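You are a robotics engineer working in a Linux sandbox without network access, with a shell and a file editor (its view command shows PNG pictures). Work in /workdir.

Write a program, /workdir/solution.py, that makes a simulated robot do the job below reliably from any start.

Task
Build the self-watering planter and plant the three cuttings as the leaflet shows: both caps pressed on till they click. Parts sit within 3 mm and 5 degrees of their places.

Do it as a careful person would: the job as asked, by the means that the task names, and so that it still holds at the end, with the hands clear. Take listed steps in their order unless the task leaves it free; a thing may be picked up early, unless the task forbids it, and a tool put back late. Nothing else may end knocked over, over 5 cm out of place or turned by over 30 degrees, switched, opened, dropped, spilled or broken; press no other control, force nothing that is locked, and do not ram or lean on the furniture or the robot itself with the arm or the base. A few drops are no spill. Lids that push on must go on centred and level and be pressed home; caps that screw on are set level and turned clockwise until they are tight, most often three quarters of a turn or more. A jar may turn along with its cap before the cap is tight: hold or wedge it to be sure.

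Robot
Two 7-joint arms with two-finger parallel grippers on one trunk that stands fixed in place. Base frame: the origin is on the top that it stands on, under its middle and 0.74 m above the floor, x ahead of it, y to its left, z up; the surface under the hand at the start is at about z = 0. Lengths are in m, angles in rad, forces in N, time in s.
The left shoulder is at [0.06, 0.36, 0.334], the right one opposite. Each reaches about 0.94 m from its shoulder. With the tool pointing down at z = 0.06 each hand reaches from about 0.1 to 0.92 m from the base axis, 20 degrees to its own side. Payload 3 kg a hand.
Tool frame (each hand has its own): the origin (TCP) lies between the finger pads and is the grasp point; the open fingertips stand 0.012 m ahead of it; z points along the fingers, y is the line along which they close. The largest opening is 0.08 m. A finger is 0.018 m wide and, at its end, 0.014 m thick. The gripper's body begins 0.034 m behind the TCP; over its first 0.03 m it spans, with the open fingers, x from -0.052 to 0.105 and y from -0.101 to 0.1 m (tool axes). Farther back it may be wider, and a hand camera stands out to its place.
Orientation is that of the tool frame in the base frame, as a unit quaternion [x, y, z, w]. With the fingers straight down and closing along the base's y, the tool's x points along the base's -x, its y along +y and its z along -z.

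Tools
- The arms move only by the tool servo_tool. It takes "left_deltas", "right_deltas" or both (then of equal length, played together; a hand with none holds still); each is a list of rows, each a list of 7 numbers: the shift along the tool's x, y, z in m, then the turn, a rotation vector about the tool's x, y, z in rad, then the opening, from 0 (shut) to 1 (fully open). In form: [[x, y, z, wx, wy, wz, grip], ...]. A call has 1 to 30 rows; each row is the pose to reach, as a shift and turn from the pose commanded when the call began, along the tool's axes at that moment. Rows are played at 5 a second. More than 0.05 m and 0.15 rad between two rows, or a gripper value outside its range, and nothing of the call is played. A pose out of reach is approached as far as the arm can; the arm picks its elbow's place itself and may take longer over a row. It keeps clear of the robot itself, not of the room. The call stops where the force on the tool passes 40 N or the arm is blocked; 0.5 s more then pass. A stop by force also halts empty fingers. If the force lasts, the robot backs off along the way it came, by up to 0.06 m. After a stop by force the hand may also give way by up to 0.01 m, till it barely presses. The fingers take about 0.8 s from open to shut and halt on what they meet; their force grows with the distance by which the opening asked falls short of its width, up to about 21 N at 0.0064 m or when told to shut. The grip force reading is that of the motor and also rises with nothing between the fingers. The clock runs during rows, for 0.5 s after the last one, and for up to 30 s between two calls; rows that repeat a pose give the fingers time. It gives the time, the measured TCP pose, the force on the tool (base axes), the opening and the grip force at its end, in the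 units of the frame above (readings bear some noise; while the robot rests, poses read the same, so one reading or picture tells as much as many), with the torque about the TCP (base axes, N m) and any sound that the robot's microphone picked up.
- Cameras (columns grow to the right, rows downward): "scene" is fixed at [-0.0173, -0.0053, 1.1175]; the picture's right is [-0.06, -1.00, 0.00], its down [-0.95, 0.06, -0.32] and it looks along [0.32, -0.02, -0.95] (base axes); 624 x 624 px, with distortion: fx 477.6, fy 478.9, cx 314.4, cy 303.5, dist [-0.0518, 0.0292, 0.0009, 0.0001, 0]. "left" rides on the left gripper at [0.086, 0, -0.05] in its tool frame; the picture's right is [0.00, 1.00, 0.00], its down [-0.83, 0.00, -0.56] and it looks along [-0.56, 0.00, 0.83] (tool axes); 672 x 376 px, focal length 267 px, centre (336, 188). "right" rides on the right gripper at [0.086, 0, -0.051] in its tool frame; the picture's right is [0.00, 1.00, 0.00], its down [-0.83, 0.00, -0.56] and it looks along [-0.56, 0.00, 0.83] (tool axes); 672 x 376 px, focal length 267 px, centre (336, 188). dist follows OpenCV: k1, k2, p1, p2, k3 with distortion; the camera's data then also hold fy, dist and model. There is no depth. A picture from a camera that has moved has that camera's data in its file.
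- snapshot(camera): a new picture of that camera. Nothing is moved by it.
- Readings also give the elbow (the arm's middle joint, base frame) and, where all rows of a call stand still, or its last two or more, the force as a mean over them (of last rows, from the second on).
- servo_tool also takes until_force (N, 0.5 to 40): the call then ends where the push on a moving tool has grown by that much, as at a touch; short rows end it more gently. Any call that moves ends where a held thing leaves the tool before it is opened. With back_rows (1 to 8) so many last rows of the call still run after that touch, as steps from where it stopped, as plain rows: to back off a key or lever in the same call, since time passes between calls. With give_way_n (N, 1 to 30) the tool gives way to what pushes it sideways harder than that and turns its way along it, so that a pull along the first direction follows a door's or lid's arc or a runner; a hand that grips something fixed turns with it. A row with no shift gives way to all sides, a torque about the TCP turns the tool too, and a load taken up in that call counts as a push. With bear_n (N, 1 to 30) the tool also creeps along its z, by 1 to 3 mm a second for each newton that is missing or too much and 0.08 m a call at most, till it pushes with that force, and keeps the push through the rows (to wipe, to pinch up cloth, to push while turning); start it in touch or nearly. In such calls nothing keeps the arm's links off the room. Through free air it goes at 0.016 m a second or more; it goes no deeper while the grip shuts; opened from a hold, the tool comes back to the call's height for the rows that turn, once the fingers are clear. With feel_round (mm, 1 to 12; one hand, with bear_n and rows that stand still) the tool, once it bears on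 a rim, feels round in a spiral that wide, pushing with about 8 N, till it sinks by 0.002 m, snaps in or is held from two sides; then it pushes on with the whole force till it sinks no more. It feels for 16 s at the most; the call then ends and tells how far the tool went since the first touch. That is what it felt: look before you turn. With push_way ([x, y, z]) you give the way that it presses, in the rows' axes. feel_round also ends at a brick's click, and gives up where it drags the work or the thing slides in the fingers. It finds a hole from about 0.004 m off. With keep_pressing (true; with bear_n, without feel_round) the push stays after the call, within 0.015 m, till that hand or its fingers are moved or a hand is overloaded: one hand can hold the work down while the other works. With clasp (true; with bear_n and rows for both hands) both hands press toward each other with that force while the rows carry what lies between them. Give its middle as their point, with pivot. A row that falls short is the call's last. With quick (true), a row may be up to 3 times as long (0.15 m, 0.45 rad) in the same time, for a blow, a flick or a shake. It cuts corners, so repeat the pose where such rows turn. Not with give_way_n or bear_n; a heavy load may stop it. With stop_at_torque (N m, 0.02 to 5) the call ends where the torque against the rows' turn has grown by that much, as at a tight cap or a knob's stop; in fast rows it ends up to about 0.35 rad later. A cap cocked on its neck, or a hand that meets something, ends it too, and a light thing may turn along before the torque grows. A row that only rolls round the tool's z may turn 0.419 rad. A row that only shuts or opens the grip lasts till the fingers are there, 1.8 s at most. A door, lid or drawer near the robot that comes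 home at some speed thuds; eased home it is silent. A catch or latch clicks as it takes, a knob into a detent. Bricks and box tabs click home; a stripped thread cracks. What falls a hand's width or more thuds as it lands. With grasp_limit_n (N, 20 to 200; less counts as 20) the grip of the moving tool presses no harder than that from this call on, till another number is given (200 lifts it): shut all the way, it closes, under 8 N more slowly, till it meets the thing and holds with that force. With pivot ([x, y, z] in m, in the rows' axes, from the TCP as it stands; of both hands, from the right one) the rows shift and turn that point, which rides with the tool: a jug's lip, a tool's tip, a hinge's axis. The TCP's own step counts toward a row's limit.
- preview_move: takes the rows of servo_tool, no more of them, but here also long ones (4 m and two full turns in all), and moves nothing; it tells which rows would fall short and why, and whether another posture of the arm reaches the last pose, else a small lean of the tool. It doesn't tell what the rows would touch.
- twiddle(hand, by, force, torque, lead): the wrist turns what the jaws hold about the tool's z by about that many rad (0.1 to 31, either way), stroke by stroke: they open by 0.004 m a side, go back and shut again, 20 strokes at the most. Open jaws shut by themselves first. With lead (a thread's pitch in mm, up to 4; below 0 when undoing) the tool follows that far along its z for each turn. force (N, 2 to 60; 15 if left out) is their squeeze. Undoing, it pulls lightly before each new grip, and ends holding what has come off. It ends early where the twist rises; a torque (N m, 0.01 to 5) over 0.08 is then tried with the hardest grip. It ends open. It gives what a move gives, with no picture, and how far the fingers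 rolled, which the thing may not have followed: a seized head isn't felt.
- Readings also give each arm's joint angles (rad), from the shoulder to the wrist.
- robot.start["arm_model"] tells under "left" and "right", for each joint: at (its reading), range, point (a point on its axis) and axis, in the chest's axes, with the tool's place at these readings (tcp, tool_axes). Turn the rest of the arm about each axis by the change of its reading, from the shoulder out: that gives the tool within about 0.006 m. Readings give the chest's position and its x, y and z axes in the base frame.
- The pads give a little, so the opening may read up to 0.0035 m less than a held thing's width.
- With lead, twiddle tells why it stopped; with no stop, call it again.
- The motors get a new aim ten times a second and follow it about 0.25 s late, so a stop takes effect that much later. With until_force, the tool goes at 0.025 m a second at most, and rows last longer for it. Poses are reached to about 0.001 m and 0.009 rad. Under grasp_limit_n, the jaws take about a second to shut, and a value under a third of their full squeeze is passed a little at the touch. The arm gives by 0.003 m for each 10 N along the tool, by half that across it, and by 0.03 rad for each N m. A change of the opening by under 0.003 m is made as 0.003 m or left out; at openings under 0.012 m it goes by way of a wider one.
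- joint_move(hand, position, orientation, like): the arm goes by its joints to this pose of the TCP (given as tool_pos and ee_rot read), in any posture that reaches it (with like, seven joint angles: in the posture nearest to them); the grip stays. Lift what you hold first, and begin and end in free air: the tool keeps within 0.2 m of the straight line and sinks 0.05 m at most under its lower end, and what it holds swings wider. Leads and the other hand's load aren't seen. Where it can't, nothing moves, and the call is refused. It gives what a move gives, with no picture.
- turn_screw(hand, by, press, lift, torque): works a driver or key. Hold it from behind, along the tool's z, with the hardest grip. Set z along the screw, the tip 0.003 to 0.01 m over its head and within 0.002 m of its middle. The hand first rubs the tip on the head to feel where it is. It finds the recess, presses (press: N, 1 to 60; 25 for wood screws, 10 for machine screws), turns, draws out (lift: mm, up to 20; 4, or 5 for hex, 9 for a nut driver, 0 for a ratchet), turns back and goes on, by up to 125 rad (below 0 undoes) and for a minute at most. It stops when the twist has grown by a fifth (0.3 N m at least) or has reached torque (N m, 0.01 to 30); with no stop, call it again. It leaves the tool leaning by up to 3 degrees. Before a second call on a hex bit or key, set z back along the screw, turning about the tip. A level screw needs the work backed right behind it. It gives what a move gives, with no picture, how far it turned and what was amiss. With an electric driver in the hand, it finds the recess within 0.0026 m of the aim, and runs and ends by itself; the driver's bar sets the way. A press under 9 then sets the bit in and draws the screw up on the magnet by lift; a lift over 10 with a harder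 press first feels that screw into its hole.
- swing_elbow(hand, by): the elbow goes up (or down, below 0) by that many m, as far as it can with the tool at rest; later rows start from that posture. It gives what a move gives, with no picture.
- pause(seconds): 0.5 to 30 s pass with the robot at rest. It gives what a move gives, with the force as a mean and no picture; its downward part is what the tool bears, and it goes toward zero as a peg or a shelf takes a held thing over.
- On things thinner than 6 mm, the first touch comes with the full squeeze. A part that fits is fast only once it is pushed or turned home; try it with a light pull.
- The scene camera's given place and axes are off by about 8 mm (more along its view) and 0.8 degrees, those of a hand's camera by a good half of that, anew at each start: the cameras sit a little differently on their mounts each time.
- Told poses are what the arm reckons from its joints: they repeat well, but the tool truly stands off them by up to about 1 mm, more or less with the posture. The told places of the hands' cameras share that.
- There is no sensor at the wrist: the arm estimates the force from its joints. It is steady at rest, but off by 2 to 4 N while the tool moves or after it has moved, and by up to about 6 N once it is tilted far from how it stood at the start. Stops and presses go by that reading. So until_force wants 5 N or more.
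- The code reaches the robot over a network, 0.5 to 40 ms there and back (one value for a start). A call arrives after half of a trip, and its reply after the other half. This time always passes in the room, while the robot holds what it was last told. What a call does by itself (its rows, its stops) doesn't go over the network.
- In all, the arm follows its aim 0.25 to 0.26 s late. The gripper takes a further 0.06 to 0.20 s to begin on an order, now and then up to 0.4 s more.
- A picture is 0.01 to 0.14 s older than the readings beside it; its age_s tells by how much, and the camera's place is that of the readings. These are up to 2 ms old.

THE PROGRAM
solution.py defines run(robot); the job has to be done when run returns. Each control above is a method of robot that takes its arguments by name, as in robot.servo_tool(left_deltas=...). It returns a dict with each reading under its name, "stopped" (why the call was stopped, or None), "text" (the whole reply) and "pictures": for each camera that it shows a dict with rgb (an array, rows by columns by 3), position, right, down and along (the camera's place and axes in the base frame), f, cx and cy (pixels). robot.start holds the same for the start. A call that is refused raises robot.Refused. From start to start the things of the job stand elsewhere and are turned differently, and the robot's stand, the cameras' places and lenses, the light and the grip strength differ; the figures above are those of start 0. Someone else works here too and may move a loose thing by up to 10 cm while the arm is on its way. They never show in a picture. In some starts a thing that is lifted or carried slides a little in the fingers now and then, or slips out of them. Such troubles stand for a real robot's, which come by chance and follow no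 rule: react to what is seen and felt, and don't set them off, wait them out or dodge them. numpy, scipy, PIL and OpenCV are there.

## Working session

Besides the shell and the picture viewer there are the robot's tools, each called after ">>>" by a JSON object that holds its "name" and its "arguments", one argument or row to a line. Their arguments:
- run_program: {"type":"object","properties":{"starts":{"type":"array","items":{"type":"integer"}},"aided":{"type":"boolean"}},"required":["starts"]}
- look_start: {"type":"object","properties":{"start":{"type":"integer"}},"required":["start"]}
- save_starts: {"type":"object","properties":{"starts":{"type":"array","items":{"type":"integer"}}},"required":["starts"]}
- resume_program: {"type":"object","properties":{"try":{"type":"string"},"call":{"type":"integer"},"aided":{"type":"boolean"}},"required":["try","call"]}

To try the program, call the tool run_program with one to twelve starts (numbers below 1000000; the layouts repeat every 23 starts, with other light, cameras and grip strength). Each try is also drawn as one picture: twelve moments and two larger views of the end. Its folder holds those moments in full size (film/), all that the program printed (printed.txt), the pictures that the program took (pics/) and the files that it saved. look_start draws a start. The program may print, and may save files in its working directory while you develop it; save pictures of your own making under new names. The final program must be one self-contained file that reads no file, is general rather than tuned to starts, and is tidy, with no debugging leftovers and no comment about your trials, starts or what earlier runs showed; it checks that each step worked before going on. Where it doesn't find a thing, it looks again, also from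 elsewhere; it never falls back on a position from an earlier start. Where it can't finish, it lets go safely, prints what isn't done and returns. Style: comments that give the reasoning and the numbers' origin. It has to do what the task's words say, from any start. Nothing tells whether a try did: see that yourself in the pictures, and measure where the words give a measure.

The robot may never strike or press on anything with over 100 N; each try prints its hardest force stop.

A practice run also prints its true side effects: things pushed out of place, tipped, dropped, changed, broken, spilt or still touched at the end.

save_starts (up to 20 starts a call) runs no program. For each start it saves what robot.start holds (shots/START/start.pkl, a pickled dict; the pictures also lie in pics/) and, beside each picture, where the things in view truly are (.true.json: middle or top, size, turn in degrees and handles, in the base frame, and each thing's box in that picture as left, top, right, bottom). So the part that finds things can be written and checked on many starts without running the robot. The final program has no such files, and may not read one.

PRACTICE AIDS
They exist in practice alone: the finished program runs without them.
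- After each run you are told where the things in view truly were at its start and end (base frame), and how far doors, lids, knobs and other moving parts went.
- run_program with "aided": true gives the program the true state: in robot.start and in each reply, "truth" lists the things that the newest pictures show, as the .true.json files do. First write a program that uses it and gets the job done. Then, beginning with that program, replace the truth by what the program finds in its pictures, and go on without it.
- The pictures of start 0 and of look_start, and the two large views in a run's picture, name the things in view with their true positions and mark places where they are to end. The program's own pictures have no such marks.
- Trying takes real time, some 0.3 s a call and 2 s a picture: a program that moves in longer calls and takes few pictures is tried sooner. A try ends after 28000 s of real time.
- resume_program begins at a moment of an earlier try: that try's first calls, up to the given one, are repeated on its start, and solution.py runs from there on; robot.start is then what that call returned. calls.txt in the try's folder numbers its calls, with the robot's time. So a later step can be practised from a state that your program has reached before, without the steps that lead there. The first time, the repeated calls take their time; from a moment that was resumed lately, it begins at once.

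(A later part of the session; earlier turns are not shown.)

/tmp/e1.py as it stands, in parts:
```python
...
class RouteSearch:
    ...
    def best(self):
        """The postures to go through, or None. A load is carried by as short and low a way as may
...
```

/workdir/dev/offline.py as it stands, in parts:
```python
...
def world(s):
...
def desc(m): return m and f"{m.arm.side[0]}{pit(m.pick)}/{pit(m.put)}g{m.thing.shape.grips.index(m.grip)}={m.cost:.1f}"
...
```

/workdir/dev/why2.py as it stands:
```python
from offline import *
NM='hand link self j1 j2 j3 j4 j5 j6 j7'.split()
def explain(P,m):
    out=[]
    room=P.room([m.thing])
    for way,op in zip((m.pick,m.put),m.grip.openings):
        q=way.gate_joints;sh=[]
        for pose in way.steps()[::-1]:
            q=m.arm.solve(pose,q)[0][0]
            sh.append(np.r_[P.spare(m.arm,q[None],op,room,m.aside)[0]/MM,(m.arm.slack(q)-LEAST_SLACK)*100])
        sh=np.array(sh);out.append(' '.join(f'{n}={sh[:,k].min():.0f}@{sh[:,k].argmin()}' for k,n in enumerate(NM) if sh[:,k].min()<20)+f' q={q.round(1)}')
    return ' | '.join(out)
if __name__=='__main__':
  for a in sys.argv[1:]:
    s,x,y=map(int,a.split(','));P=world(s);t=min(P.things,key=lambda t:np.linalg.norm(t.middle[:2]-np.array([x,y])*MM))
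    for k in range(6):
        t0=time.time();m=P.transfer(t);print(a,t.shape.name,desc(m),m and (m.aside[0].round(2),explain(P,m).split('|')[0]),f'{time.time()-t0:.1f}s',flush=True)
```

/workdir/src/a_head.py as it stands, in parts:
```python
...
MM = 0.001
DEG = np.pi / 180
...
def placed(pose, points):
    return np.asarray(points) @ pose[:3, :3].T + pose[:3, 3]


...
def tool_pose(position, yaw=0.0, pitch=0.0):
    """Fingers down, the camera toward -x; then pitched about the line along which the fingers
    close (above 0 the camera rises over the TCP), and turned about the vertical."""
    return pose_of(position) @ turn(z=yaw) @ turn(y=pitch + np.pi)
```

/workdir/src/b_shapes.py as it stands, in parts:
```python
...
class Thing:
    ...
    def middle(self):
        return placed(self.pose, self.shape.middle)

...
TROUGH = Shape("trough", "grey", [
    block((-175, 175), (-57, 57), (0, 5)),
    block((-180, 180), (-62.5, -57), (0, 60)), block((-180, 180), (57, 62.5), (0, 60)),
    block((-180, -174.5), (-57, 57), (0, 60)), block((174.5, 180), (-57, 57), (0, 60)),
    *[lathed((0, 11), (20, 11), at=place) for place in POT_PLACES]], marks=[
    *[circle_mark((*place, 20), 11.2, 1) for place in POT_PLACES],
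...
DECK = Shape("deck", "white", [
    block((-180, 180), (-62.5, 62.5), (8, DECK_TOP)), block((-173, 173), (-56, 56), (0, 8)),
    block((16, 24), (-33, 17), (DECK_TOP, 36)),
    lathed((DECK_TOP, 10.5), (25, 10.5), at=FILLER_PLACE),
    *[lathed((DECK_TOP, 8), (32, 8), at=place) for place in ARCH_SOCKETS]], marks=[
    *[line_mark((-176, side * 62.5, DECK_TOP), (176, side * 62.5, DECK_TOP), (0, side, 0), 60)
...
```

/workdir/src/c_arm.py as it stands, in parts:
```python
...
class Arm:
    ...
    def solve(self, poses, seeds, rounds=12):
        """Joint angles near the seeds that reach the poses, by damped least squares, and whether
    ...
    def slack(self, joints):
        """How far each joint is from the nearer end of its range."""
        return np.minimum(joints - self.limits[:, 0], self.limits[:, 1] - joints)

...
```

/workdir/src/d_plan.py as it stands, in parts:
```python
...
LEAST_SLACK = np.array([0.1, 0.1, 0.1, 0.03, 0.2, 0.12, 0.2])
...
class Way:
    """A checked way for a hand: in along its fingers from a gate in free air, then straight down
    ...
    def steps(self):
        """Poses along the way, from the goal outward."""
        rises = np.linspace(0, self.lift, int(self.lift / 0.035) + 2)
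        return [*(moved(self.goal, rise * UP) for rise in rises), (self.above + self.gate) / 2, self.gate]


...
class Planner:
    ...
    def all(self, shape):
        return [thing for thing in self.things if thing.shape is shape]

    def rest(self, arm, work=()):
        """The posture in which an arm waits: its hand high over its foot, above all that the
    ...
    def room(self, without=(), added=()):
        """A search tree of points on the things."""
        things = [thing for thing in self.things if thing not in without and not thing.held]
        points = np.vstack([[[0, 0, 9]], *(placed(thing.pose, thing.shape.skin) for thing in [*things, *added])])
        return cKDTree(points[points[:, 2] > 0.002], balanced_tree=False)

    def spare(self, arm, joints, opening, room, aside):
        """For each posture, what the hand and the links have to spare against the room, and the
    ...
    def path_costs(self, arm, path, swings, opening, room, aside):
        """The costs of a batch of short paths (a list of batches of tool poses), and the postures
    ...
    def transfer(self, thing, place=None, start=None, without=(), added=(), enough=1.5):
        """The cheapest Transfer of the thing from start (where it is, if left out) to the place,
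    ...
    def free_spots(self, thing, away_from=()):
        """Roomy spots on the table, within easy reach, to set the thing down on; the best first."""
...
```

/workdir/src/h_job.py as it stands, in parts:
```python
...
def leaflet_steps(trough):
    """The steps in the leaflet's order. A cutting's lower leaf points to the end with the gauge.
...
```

View /workdir/runs/024_start33/film.png

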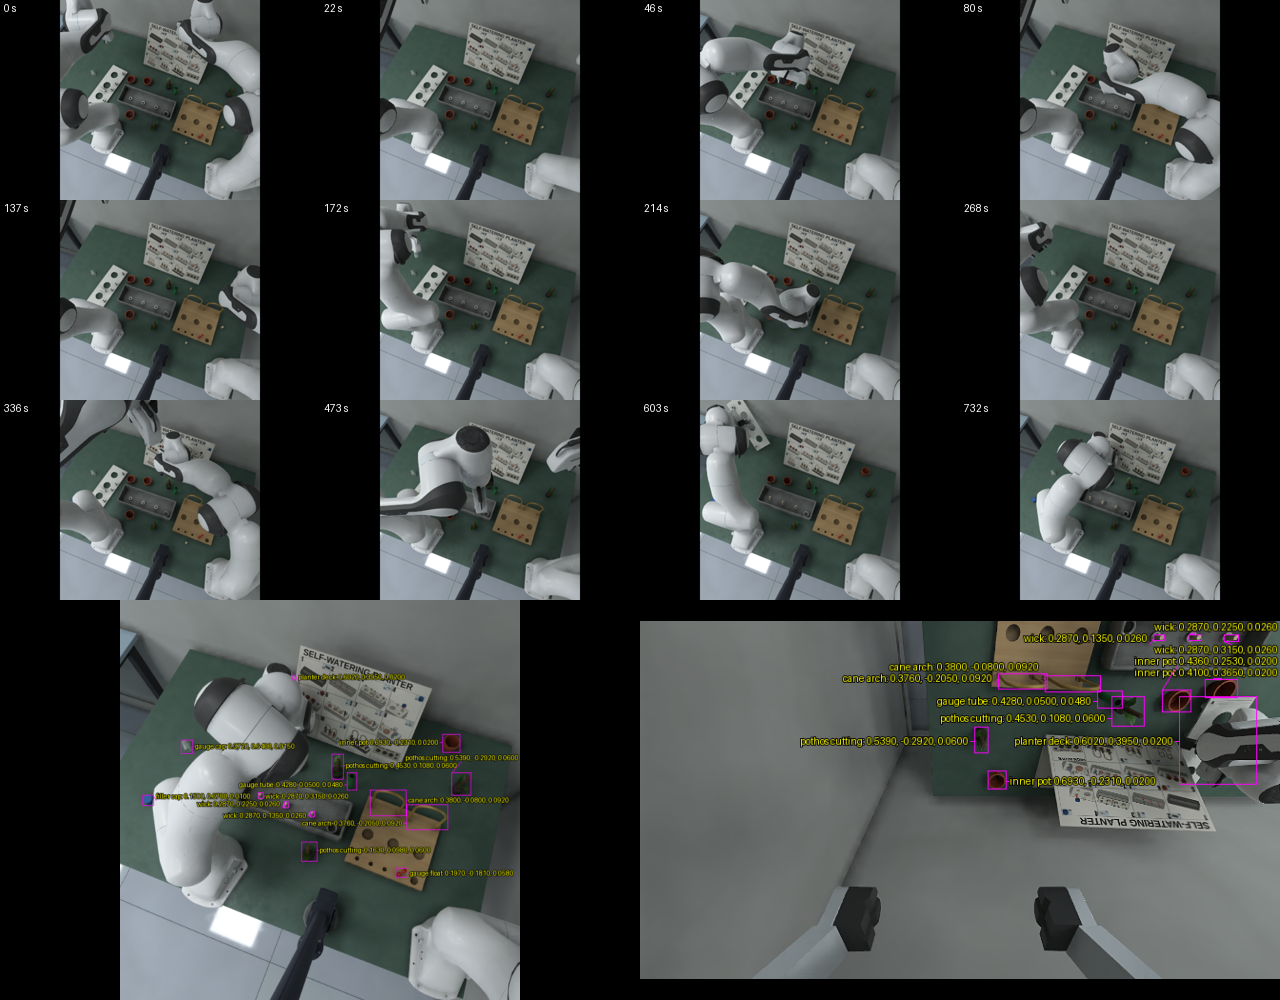

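```bash
cd /workdir && grep -n "filler\|TROUBLE\|SHORT\|STOP\|PLAN\|MISSED\|NOWAY" runs/024_start24/log.txt | cut -c1-260 | head -50; for s in 32 30; do echo == $s; grep -B3 "SHORT" runs/024_start$s/log.txt | grep -v "  hold\|posture" | cut -c1-260; done
```

```text
55:[85s #72] find filler cap [179. 372.  10.] True 2.11/0.59@178,372,10/0 2.10/0.58@178,372,10/0 [-0.1  0.1  0. ] tilt 0.0/0
167:[437s #295] PLAN wick right [ 411.1 -323.6   18. ] g 0 p7y-44 p7y65 0.13 True
186:[517s #329] PLAN wick left [ 153.2 -205.8   18. ] g 0 p-19y-132 p-19y174 1.82 True
205:[584s #365] PLAN wick right [157.6 268.2  18. ] g 0 p-30y176 p-30y161 4.06 True
228:[674s #406] PLAN filler cap right [178.9 372.1  10. ] g 0 p-27y169 p-27y151 15.11 [ 561. -190.    0.]
230:[706s #411]   measure filler cap 0.96 47 0.96196955 [-1.   0.4 -0. ] err [-1.1  0.5 -0. ] tilt 0.0/0
231:[706s #411]   measure filler cap 0.96 47 0.96177304 [-0.1  0.  -0.1] err [-1.2  0.5 -0.1] tilt 0.0/0
232:[707s #412] SHORT 1, -1.862] right_elbow: [0.1729, -0.075, 0.4459] right hand out of reach, approached as far as the arm can: row 2 (row 2: the arm would meet the other arm; short by 0.007 m and 0.0 rad) right joints a
233:[707s #412] TROUBLE the right hand was stopped: out of reach
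234:[708s #413] PLAN deck left [371.7 605.7  18. ] g 0 p28y165 p28y-0 0.20 True
257:[757s #445] STOP servo_tool stopped in row 3 (left hand): it sank and bears again, or is held from two sides; the commanded pose is now the measured one
261:[764s #450] TROUBLE no grip is to be had on the filler cap
274:[817s #471] inspect filler cap 5 None  [-17.2  76.5   0. ] tilt 0.0/0
307:[911s #539] find filler cap [194. 296.  10.] True 1.99/0.54@194,296,10/0 1.85/0.46@194,296,10/0 None
308:[911s #539] TROUBLE no grip is to be had on the filler cap
320:[976s #566] inspect filler cap 5 [195. 296.  10.] 2.09/0.67@194,296,10/0 1.98/0.62@194,296,10/0 [-0.1  0.4  0. ] tilt 0.0/0
321:[976s #566] TROUBLE no grip is to be had on the filler cap
333:[1053s #600] inspect filler cap 5 [195. 296.  10.] 2.23/0.66@195,296,10/0 2.13/0.62@195,296,10/0 [0.1 0.3 0. ] tilt 0.0/0
334:[1053s #600] TROUBLE no grip is to be had on the filler cap
345:[1123s #631] inspect filler cap 5 [195. 296.  11.] 2.16/0.68@195,296,10/1 2.06/0.64@195,296,10/1 [0.2 0.1 0.8] tilt 1.5/0
346:[1123s #631] TROUBLE no grip is to be had on the filler cap
359:[1180s #655] inspect filler cap 5 [195. 296.  10.] 2.24/0.68@195,296,10/0 2.16/0.64@195,296,10/0 [0.3 0.2 0. ] tilt 0.0/0
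360:[1180s #655] TROUBLE no grip is to be had on the filler cap
364:[1223s #662] SHORT , -2.827] right_elbow: [0.1478, -0.1449, 0.5639] right hand out of reach, approached as far as the arm can: row 12 (row 12: the arm would meet the robot's body; short by 0.006 m and 0.017 rad) right j
378:[1269s #695] inspect filler cap 5 [195. 296.  10.] 2.25/0.69@195,296,10/0 2.14/0.63@195,296,10/0 [0.  0.2 0. ] tilt 0.0/0
379:[1269s #695] TROUBLE no grip is to be had on the filler cap
386:<run_path>.Trouble: no grip is to be had on the filler cap
401:    note('TROUBLE', trouble); Dev.trouble()  # DEV
== 32
[425s #267]   arrived 1 [-0.1  0.6  0.4] 0.25
[427s #269]   measure wick 0.95 86 0.86496454 [-0.4 -1.  -0. ] err [ 0.4 -0.8 -0. ] tilt 0.0/0
[427s #269]   measure wick 0.95 86 0.8650237 [-0.  -0.1 -0.1] err [ 0.4 -0.9 -0.1] tilt 0.0/0
[428s #270] SHORT .171, -1.531] left_elbow: [0.077, 0.1379, 0.5729] left hand out of reach, approached as far as the arm can: row 3 (row 3: the arm would meet the robot's body; short by 0.006 m and 0.0 rad) right_tool_
--
[459s #275]   measure wick 0.91 86 0.8656605 [ 0.   0.  -0.1] err [ 0.4 -0.8 -0.1] tilt 0.0/0
[460s #277]   measure wick 0.91 110 0.8897859 [ 0.2  0.2 -0.3] err [ 0.5 -0.7 -0.3] tilt 0.0/0
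[460s #277]   measure wick 0.91 195 0.87919164 [-0.2 -0.3 -0.4] err [ 0.3 -1.  -0.4] tilt 0.0/0
[462s #279] SHORT 0.162, -1.592] left_elbow: [0.0791, 0.1353, 0.57] left hand out of reach, approached as far as the arm can: row 2 (row 2: the arm would meet the robot's body; short by 0.004 m and 0.0 rad) right_tool_
== 30
[560s #338]   arrived 1 [ 0.5  0.1 -0.2] 0.32
[561s #340]   measure wick 0.92 90 0.81156325 [ 0.4  0.6 -0.2] err [ 1.9  0.9 -0.2] tilt 0.0/0
[561s #340]   measure wick 0.90 91 0.8109461 [ 0.1  0.  -0.2] err [ 2.   1.  -0.2] tilt 0.0/0
[562s #341] SHORT  0.78, -2.066] left_elbow: [0.1399, 0.12, 0.5408] left hand out of reach, approached as far as the arm can: row 3 (row 3: the arm would meet the robot's body; short by 0.008 m and 0.0 rad) right_tool_
--
[596s #344]   arrived 1 [ 0.1 -0.5 -0.1] 0.28
[598s #346]   measure wick 0.93 89 0.80398494 [-0.1 -0.2 -0.1] err [ 1.8  0.8 -0.1] tilt 0.0/0
[598s #346]   measure wick 0.93 89 0.8037648 [-0.  -0.  -0.1] err [ 1.8  0.8 -0.1] tilt 0.0/0
[599s #347] SHORT .853, -2.159] left_elbow: [0.1259, 0.1139, 0.538] left hand out of reach, approached as far as the arm can: row 3 (row 3: the arm would meet the robot's body; short by 0.003 m and 0.0 rad) right_tool_
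--
[633s #350]   arrived 1 [ 0.7 -0.2 -0.5] 0.12
[634s #352]   measure wick 0.85 88 0.78593457 [ 0.4  0.3 -0.1] err [ 2.2  1.1 -0.1] tilt 0.0/0
[634s #352]   measure wick 0.86 88 0.78579384 [-0.   0.  -0.1] err [ 2.2  1.1 -0.1] tilt 0.0/0
[635s #353] SHORT .77, -2.033] left_elbow: [0.1511, 0.1231, 0.5391] left hand out of reach, approached as far as the arm can: row 3 (row 3: the arm would meet the robot's body; short by 0.006 m and 0.0 rad) right_tool_
```

```bash
cd /workdir && cat /tmp/p10.py; cat dev/r_probe.py; ls runs/023_start1; cat runs/023_start1/printed.txt | head -60 | cut -c1-200
```

```text
from offline import *
import re,glob
P=world(1)
BX='tipA tipB rootA rootB body back cam stalk handle'.split()
def gaps(A,q,qo,width=.05):
    O=P.other(A);poses,balls=A.link_balls(q);ob=np.c_[O.link_balls(qo)[1][0],Arm.BALLS]
    k=P.arms.index(A);own=P.fixed[11*k:11*k+11];oth=P.fixed[11*(1-k):11*(1-k)+11];out=[]
    for nm,allb in (('ownbase',own[own[:,2]<.12]),('owncol',np.vstack([own[own[:,2]>.12],np.c_[balls[0,:4],Arm.BALLS[:4]]])),('obase',oth[oth[:,2]<.12]),('omov',np.vstack([oth[oth[:,2]>.12],ob])),('post',P.fixed[22:])):
        loc=(allb[:,:3]-poses[0,:3,3])@poses[0,:3,:3]
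        g=np.array([box_distance(lo,hi,*loc.T)-allb[:,3] for lo,hi in zip(*hand_boxes(width))]+list(cdist(balls[0,4:],allb[:,:3])-allb[:,3]-Arm.BALLS[4:,None]))
        if nm=='owncol': g[9:13]=9
        i,j=np.unravel_index(g.argmin(),g.shape)
        if g.min()<.07: out.append(f"{nm}:{(BX+[f'b{i}' for i in range(4,16)])[i]}@{allb[j,2]:.2f}={g.min()*1e3:.0f}")
    return ' '.join(out)
if __name__=='__main__':
  for f in sorted(glob.glob('/workdir/runs/0[12]*/log.txt')):
    ev=[(int(m[1]),m[2],m[3]) for m in re.finditer(r'#(\d+)\] SHORT.*?(left|right) hand out of reach.*?(short by.*|$)',open(f).read(),re.M)]
    if not ev: continue
    try: d=pickle.load(open(f.replace('log.txt','dev.pkl'),'rb'));C={c[0]:c for c in d['calls']}
    except Exception: print(f[14:28],len(ev),'no calls');continue
    for n,side,txt in ev:
        o=C[n][3];k=side=='right'
        print(f[14:28],n,side,np.round(o[2+3*k],2),np.round(o[3*k],1),gaps(P.arms[k],np.array(o[3*k]),np.array(o[3-3*k])),txt[:30])


def run(robot):
    import pickle
    arms = [Arm(robot, 'left'), Arm(robot, 'right')]; P = Planner(arms); L, R = arms
    rng = np.random.default_rng(1); out = []
    P.fence = np.array([[-1, -1], [1, 1.]])
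    def go(arm, q): arm.follow([q])
    R.move(moved(R.aim, (0.4 - R.aim[2, 3]) * UP))
    for bearing in (0.0, -1.05):
        go(L, L.posture(pose_of(L.base) @ turn(z=bearing) @ tool_pose([0.3, 0, 0.72]))[0][0])
        go(R, R.posture(tool_pose([0.38, 0.1, 0.33]))[0][0])
        n = 0
        while n < 150:
            b = rng.uniform(-1.7, 0.3); z = rng.choice([0.015, 0.03, rng.uniform(0.04, 0.25)])
            way = np.array([np.cos(b), np.sin(b), 0]); rot = tool_pose([0, 0, 0], rng.uniform(-np.pi, np.pi), rng.uniform(-0.9, 0.9))
            rs = np.arange(0.42, 0.06, -0.003); poses = np.array([moved(rot, L.base + r * way + z * UP) for r in rs])
            q, ok = R.posture(poses)
            sp = P.spare(R, q, R.width, P.room(), L.joints)[:, 2]
            if not (sp < 0.015).any(): continue
            k = int(np.argmax(sp < 0.015))
            if k < 1 or k + 24 > len(rs) or not ok[:k + 24].all() or (R.slack(q[k:k + 24]) < LEAST_SLACK * 1.5).any() or hand_to_table(poses[k:k + 1], R.width)[0] < 0: continue
            path = [R.forward(x)[0][0] for x in np.linspace(R.joints, q[0], 5)[1:]] + list(poses[k - 1:k + 24])
            if P.spare(R, np.linspace(R.joints, q[0], 10), R.width, P.room(), L.joints)[:, 2].min() < 0.01: continue
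            try: o = robot.preview_move(**R.rows(path))
            except robot.Refused as e: o = dict(text='REFUSED ' + str(e))
            out.append(dict(L=L.joints, path=np.array(path), q=q[k - 1:k + 24], sp=sp[k - 1:k + 24], text=o['text'], width=R.width)); n += 1
    pickle.dump(out, open('probe.pkl', 'wb'))
    for o in out[:3]: print(o['text'][:700])
calls.txt
film
film.png
pics
printed.txt
probe.pkl
solution.py
right hand would fall short: row 4, 5, 6, 7, 8, 9, 10, 11, 12, 13, 14, 15, 16, 17, 18, 19, 20, 21, 22, 23, 24, 25, 26, 27, 28, 29 (row 4: the arm would meet the robot's body; short by 0.008 m and 0.52
every row is in reach
right hand would fall short: row 8, 9, 10, 11, 12, 13, 14, 15, 16, 17, 18, 19, 20, 21, 22, 23, 24, 25, 26, 27, 28, 29 (row 8: the arm would meet the other arm; short by 0.006 m and 0.0 rad; another po
```

```bash
cd /workdir && export OMP_NUM_THREADS=1 && sed -i 's/own=P.fixed\[11\*k:11\*k+11\];oth=P.fixed\[11\*(1-k):11\*(1-k)+11\]/G=P.guarded;own=G[11*k:11*k+11];oth=G[11*(1-k):11*(1-k)+11]/; s/runs\/0\[12\]\*/runs\/02[1-9]*/' /tmp/p10.py && cp /tmp/p10.py dev/shorts.py && ./py dev/shorts.py; ./py dev/why2.py 1,179,372
```

```text
021_start9/log 377 right [ 0.19 -0.25  0.11] [ 0.3 -0.1 -0.1  3.   0.6  1.1  0.3] ownbase:body@0.11=24 owncol:body@0.15=35 short by 0.011 m and 0.017 rad
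022_start1/log 488 left [0.17 0.29 0.09] [ 0.8  0.1  0.1  2.9 -0.2  1.1 -0. ] ownbase:tipB@0.11=22 owncol:cam@0.22=43 short by 0.005 m and 0.017 rad
022_start10/lo 343 left [0.26 0.18 0.15] [-0.2 -0.7  1.1  3.  -2.2 -0.2 -0. ] ownbase:handle@0.11=70 owncol:b13@0.33=7 short by 0.006 m and 0.017 rad
022_start10/lo 366 left [0.32 0.17 0.17] [ 0.2 -0.4  0.4  3.  -1.6  0.2 -0.6] owncol:b9@0.33=20 short by 0.014 m and 0.087 rad
024_start24/lo 412 right [0.19 0.37 0.08] [ 1.1  1.   0.2  1.3  0.3  1.  -1.9] obase:back@0.11=28 omov:b10@0.33=20 short by 0.007 m and 0.0 rad) 
024_start24/lo 662 right [0.23 0.24 0.11] [ 1.1  0.5  0.2  1.9 -0.2  0.7 -2.8] obase:body@0.11=27 omov:body@0.15=43 short by 0.006 m and 0.017 rad
024_start30/lo 341 left [ 0.16 -0.27  0.09] [ 1.2  0.6  0.1  1.8  0.6  0.8 -2.1] obase:tipA@0.06=29 omov:back@0.15=46 short by 0.008 m and 0.0 rad) 
024_start30/lo 347 left [ 0.16 -0.27  0.09] [ 1.3  0.6  0.   1.8  0.6  0.9 -2.2] obase:tipA@0.06=24 omov:back@0.15=44 short by 0.003 m and 0.0 rad) 
024_start30/lo 353 left [ 0.16 -0.26  0.09] [ 1.1  0.6  0.2  1.8  0.5  0.8 -2. ] obase:tipA@0.06=28 omov:back@0.15=45 short by 0.006 m and 0.0 rad) 
024_start32/lo 270 left [ 0.1  -0.24  0.09] [ 1.5  0.5  0.1  2.2  1.1  0.2 -1.5] obase:back@0.11=30 omov:back@0.15=44 post:b7@0.43=47 short by 0.006 m and 0.0 rad) 
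024_start32/lo 279 left [ 0.1  -0.24  0.08] [ 1.4  0.5  0.1  2.2  1.1  0.2 -1.6] obase:back@0.11=28 omov:back@0.15=44 post:b7@0.43=47 short by 0.004 m and 0.0 rad) 
1,179,372 filler cap r-29/-29g0=12.6 (np.float64(0.7), 'hand=0@3 self=-7@3 q=[ 1.2  1.1  0.2  1.2  0.4  1.  -1.9] ') 5.0s
1,179,372 filler cap r-29/-29g0=12.7 (np.float64(0.7), 'hand=0@3 self=-7@3 q=[ 1.1  1.1  0.3  1.2  0.3  0.9 -1.9] ') 4.9s
1,179,372 filler cap r-29/-29g0=12.9 (np.float64(0.7), 'hand=0@4 self=-7@3 q=[ 0.9  1.2  0.6  1.2 -0.1  0.9 -1.7] ') 4.5s
1,179,372 filler cap r-28/-28g0=12.8 (np.float64(0.7), 'hand=0@3 self=-7@3 q=[ 0.8  1.3  0.9  1.2 -0.4  1.  -1.6] ') 4.4s
1,179,372 filler cap r-27/-27g0=12.9 (np.float64(0.7), 'hand=0@3 self=-8@3 q=[ 1.2  1.1  0.2  1.2  0.4  0.9 -1.9] ') 4.3s
1,179,372 filler cap r-28/-28g0=13.1 (np.float64(0.7), 'hand=0@3 self=-7@3 q=[ 0.7  1.4  1.   1.2 -0.6  1.  -1.5] ') 4.4s
```

```bash
cd /workdir && export OMP_NUM_THREADS=1 && cat > /tmp/t2.py <<'EOF'
from why2 import *
for s in (10,):
    P=world(s);tr=P.all(TROUGH)[0];steps=leaflet_steps(tr);st=steps[3];d=P.all(DECK)[0]
    P.things=[t for t in P.things if np.linalg.norm(t.middle[:2]-[.181,.271])>.02]
    for k in range(4):
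        m=P.transfer(d,st.place);print(desc(m),m and explain(P,m),flush=True)
    m=P.transfer(d);print('alone',desc(m),m and explain(P,m))
    print(P.free_spots(d))
EOF
./py /tmp/t2.py
```

```text
None None
None None
None None
None None
alone l30/30g0=0.1 j4=16@2 q=[-0.7  0.2 -0.   2.8  0.6  0.6  0.1] | j4=16@2 q=[-0.7  0.2 -0.   2.8  0.6  0.6  0.1]
[array([0.68, 0.62, 0.  ]), array([0.68, 0.74, 0.  ]), array([0.56, 0.78, 0.  ])]
```

```bash
cd /workdir && export OMP_NUM_THREADS=1 && cat > /tmp/t2.py <<'EOF'
from why2 import *
np.set_printoptions(suppress=True,precision=2,linewidth=170)
s=10
P=world(s);tr=P.all(TROUGH)[0];steps=leaflet_steps(tr);st=steps[3];d=P.all(DECK)[0]
P.things=[t for t in P.things if np.linalg.norm(t.middle[:2]-[.181,.271])>.02]
L,R=P.arms;room=P.room([d]);aside=P.rest(R);print(L.limits.T)
for nm,pose,yaws in (('pick',d.pose,(81,-99)),('put',st.seat,(180,0))):
  for yaw in yaws:
    for p in (-20,-10,0,10,20,30):
        g=tool_pose(placed(pose,[.02,-.003,.03]),yaw*DEG,p*DEG);w=Way(g,.045 if nm=='pick' else .022);best=None
        for sw in (0,-.4,.4,-.8,.8,-1.2,1.2):
            c,q=P.path_costs(L,[x[None] for x in w.steps()],sw,.022,room,aside)
            if best is None or c[0]<best[0]: best=c[0],sw,q[0]
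        q=best[2];sh=[]
        for x in w.steps()[::-1]:
            q,ok=L.solve(x,q);q=q[0];sh.append(np.r_[P.spare(L,q[None],.022,room,aside)[0]/MM,(L.slack(q)-LEAST_SLACK)*100])
        sh=np.array(sh)
        print(nm,yaw,p,f'{best[0]:.1f} sw{best[1]}',' '.join(f'{n}={sh[:,k].min():.0f}@{sh[:,k].argmin()}' for k,n in enumerate(NM) if sh[:,k].min()<15),q)
EOF
./py /tmp/t2.py
```

```text
[[-2.86 -1.73 -2.86  0.1  -2.86 -0.58 -3.65]
 [ 2.86  1.73  2.86  3.04  2.86  3.12  2.08]]
pick 81 -20 310.8 sw-1.2 hand=10@3 self=-26@4 j4=9@4 j5=-20@0 j6=7@0 j7=-19@4 [ 0.53  0.27 -1.2   2.92 -1.85  0.11 -3.64]
pick 81 -10 122.8 sw0.8 hand=11@4 self=-10@3 j4=1@3 j5=-0@0 j6=-9@4 [-1.09  0.47  0.8   2.98  1.09 -0.55  0.  ]
pick 81 0 304.5 sw0 j4=-3@0 [-0.61  0.19  0.    3.04  0.   -0.12  0.8 ]
pick 81 10 104.5 sw0.4 j4=-3@1 [-0.97  0.17  0.4   2.99  0.52  0.13  0.33]
pick 81 20 0.8 sw0 j4=6@2 [-0.61  0.17  0.    2.89  0.67  0.41  0.14]
pick 81 30 0.0 sw0  [-0.71  0.22  0.    2.8   0.59  0.62  0.13]
pick -99 -20 0.9 sw0 j4=6@2 [-0.61  0.17  0.    2.89  0.67  0.41 -3.  ]
pick -99 -10 104.5 sw0.4 j4=-3@1 [-0.97  0.17  0.4   2.99  0.52  0.13 -2.81]
pick -99 0 304.6 sw0 j4=-3@0 [-0.61  0.19  0.    3.04  0.   -0.12 -2.34]
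pick -99 10 170.8 sw0.8 self=-10@3 j4=1@3 j5=-0@0 j6=-9@4 j7=-129@0 [-1.09  0.47  0.8   2.98  1.09 -0.55 -3.14]
pick -99 20 304.9 sw0 self=14@1 j4=-3@0 [-0.69  0.19  0.    2.86 -2.21  0.29 -0.22]
pick -99 30 305.0 sw0 self=12@1 j4=-3@0 [-0.55  0.17  0.    2.91 -2.19  0.49 -0.1 ]
put 180 -20 0.1 sw0 j4=15@2 [ 0.61 -0.    0.    2.85  0.35  0.61 -2.85]
put 180 -10 1.1 sw0 j4=5@2 [ 0.66 -0.05  0.    2.95  0.28  0.4  -2.75]
put 180 0 104.6 sw0.8 j4=-3@3 [-0.02 -0.09  0.8   3.03  0.36  0.18 -2.72]
put 180 10 304.6 sw0 j4=-3@0 [ 0.42 -0.02  0.    2.98 -1.28  0.07 -1.45]
put 180 20 304.9 sw0 self=11@1 j4=-3@0 [ 0.5  -0.02  0.    2.91 -1.92  0.17 -0.75]
put 180 30 304.9 sw0 self=11@0 j4=-3@0 [ 0.63 -0.05  0.    2.94 -2.11  0.35 -0.44]
put 0 -20 354.6 sw-0.4 self=-1@1 j4=-3@0 j7=-124@0 [ 0.89 -0.02 -0.4   2.91 -1.92  0.18 -3.9 ]
put 0 -10 305.3 sw0 j4=-3@0 [ 0.42 -0.02  0.    2.98 -1.28  0.07  1.69]
put 0 0 104.6 sw0.8 j4=-3@3 [-0.02 -0.09  0.8   3.03  0.36  0.18  0.42]
put 0 10 1.1 sw0 j4=5@2 [ 0.66 -0.05  0.    2.95  0.28  0.4   0.39]
put 0 20 0.0 sw0 j4=15@2 [ 0.61 -0.    0.    2.85  0.35  0.61  0.29]
put 0 30 0.0 sw0  [0.55 0.07 0.   2.74 0.37 0.82 0.23]
```

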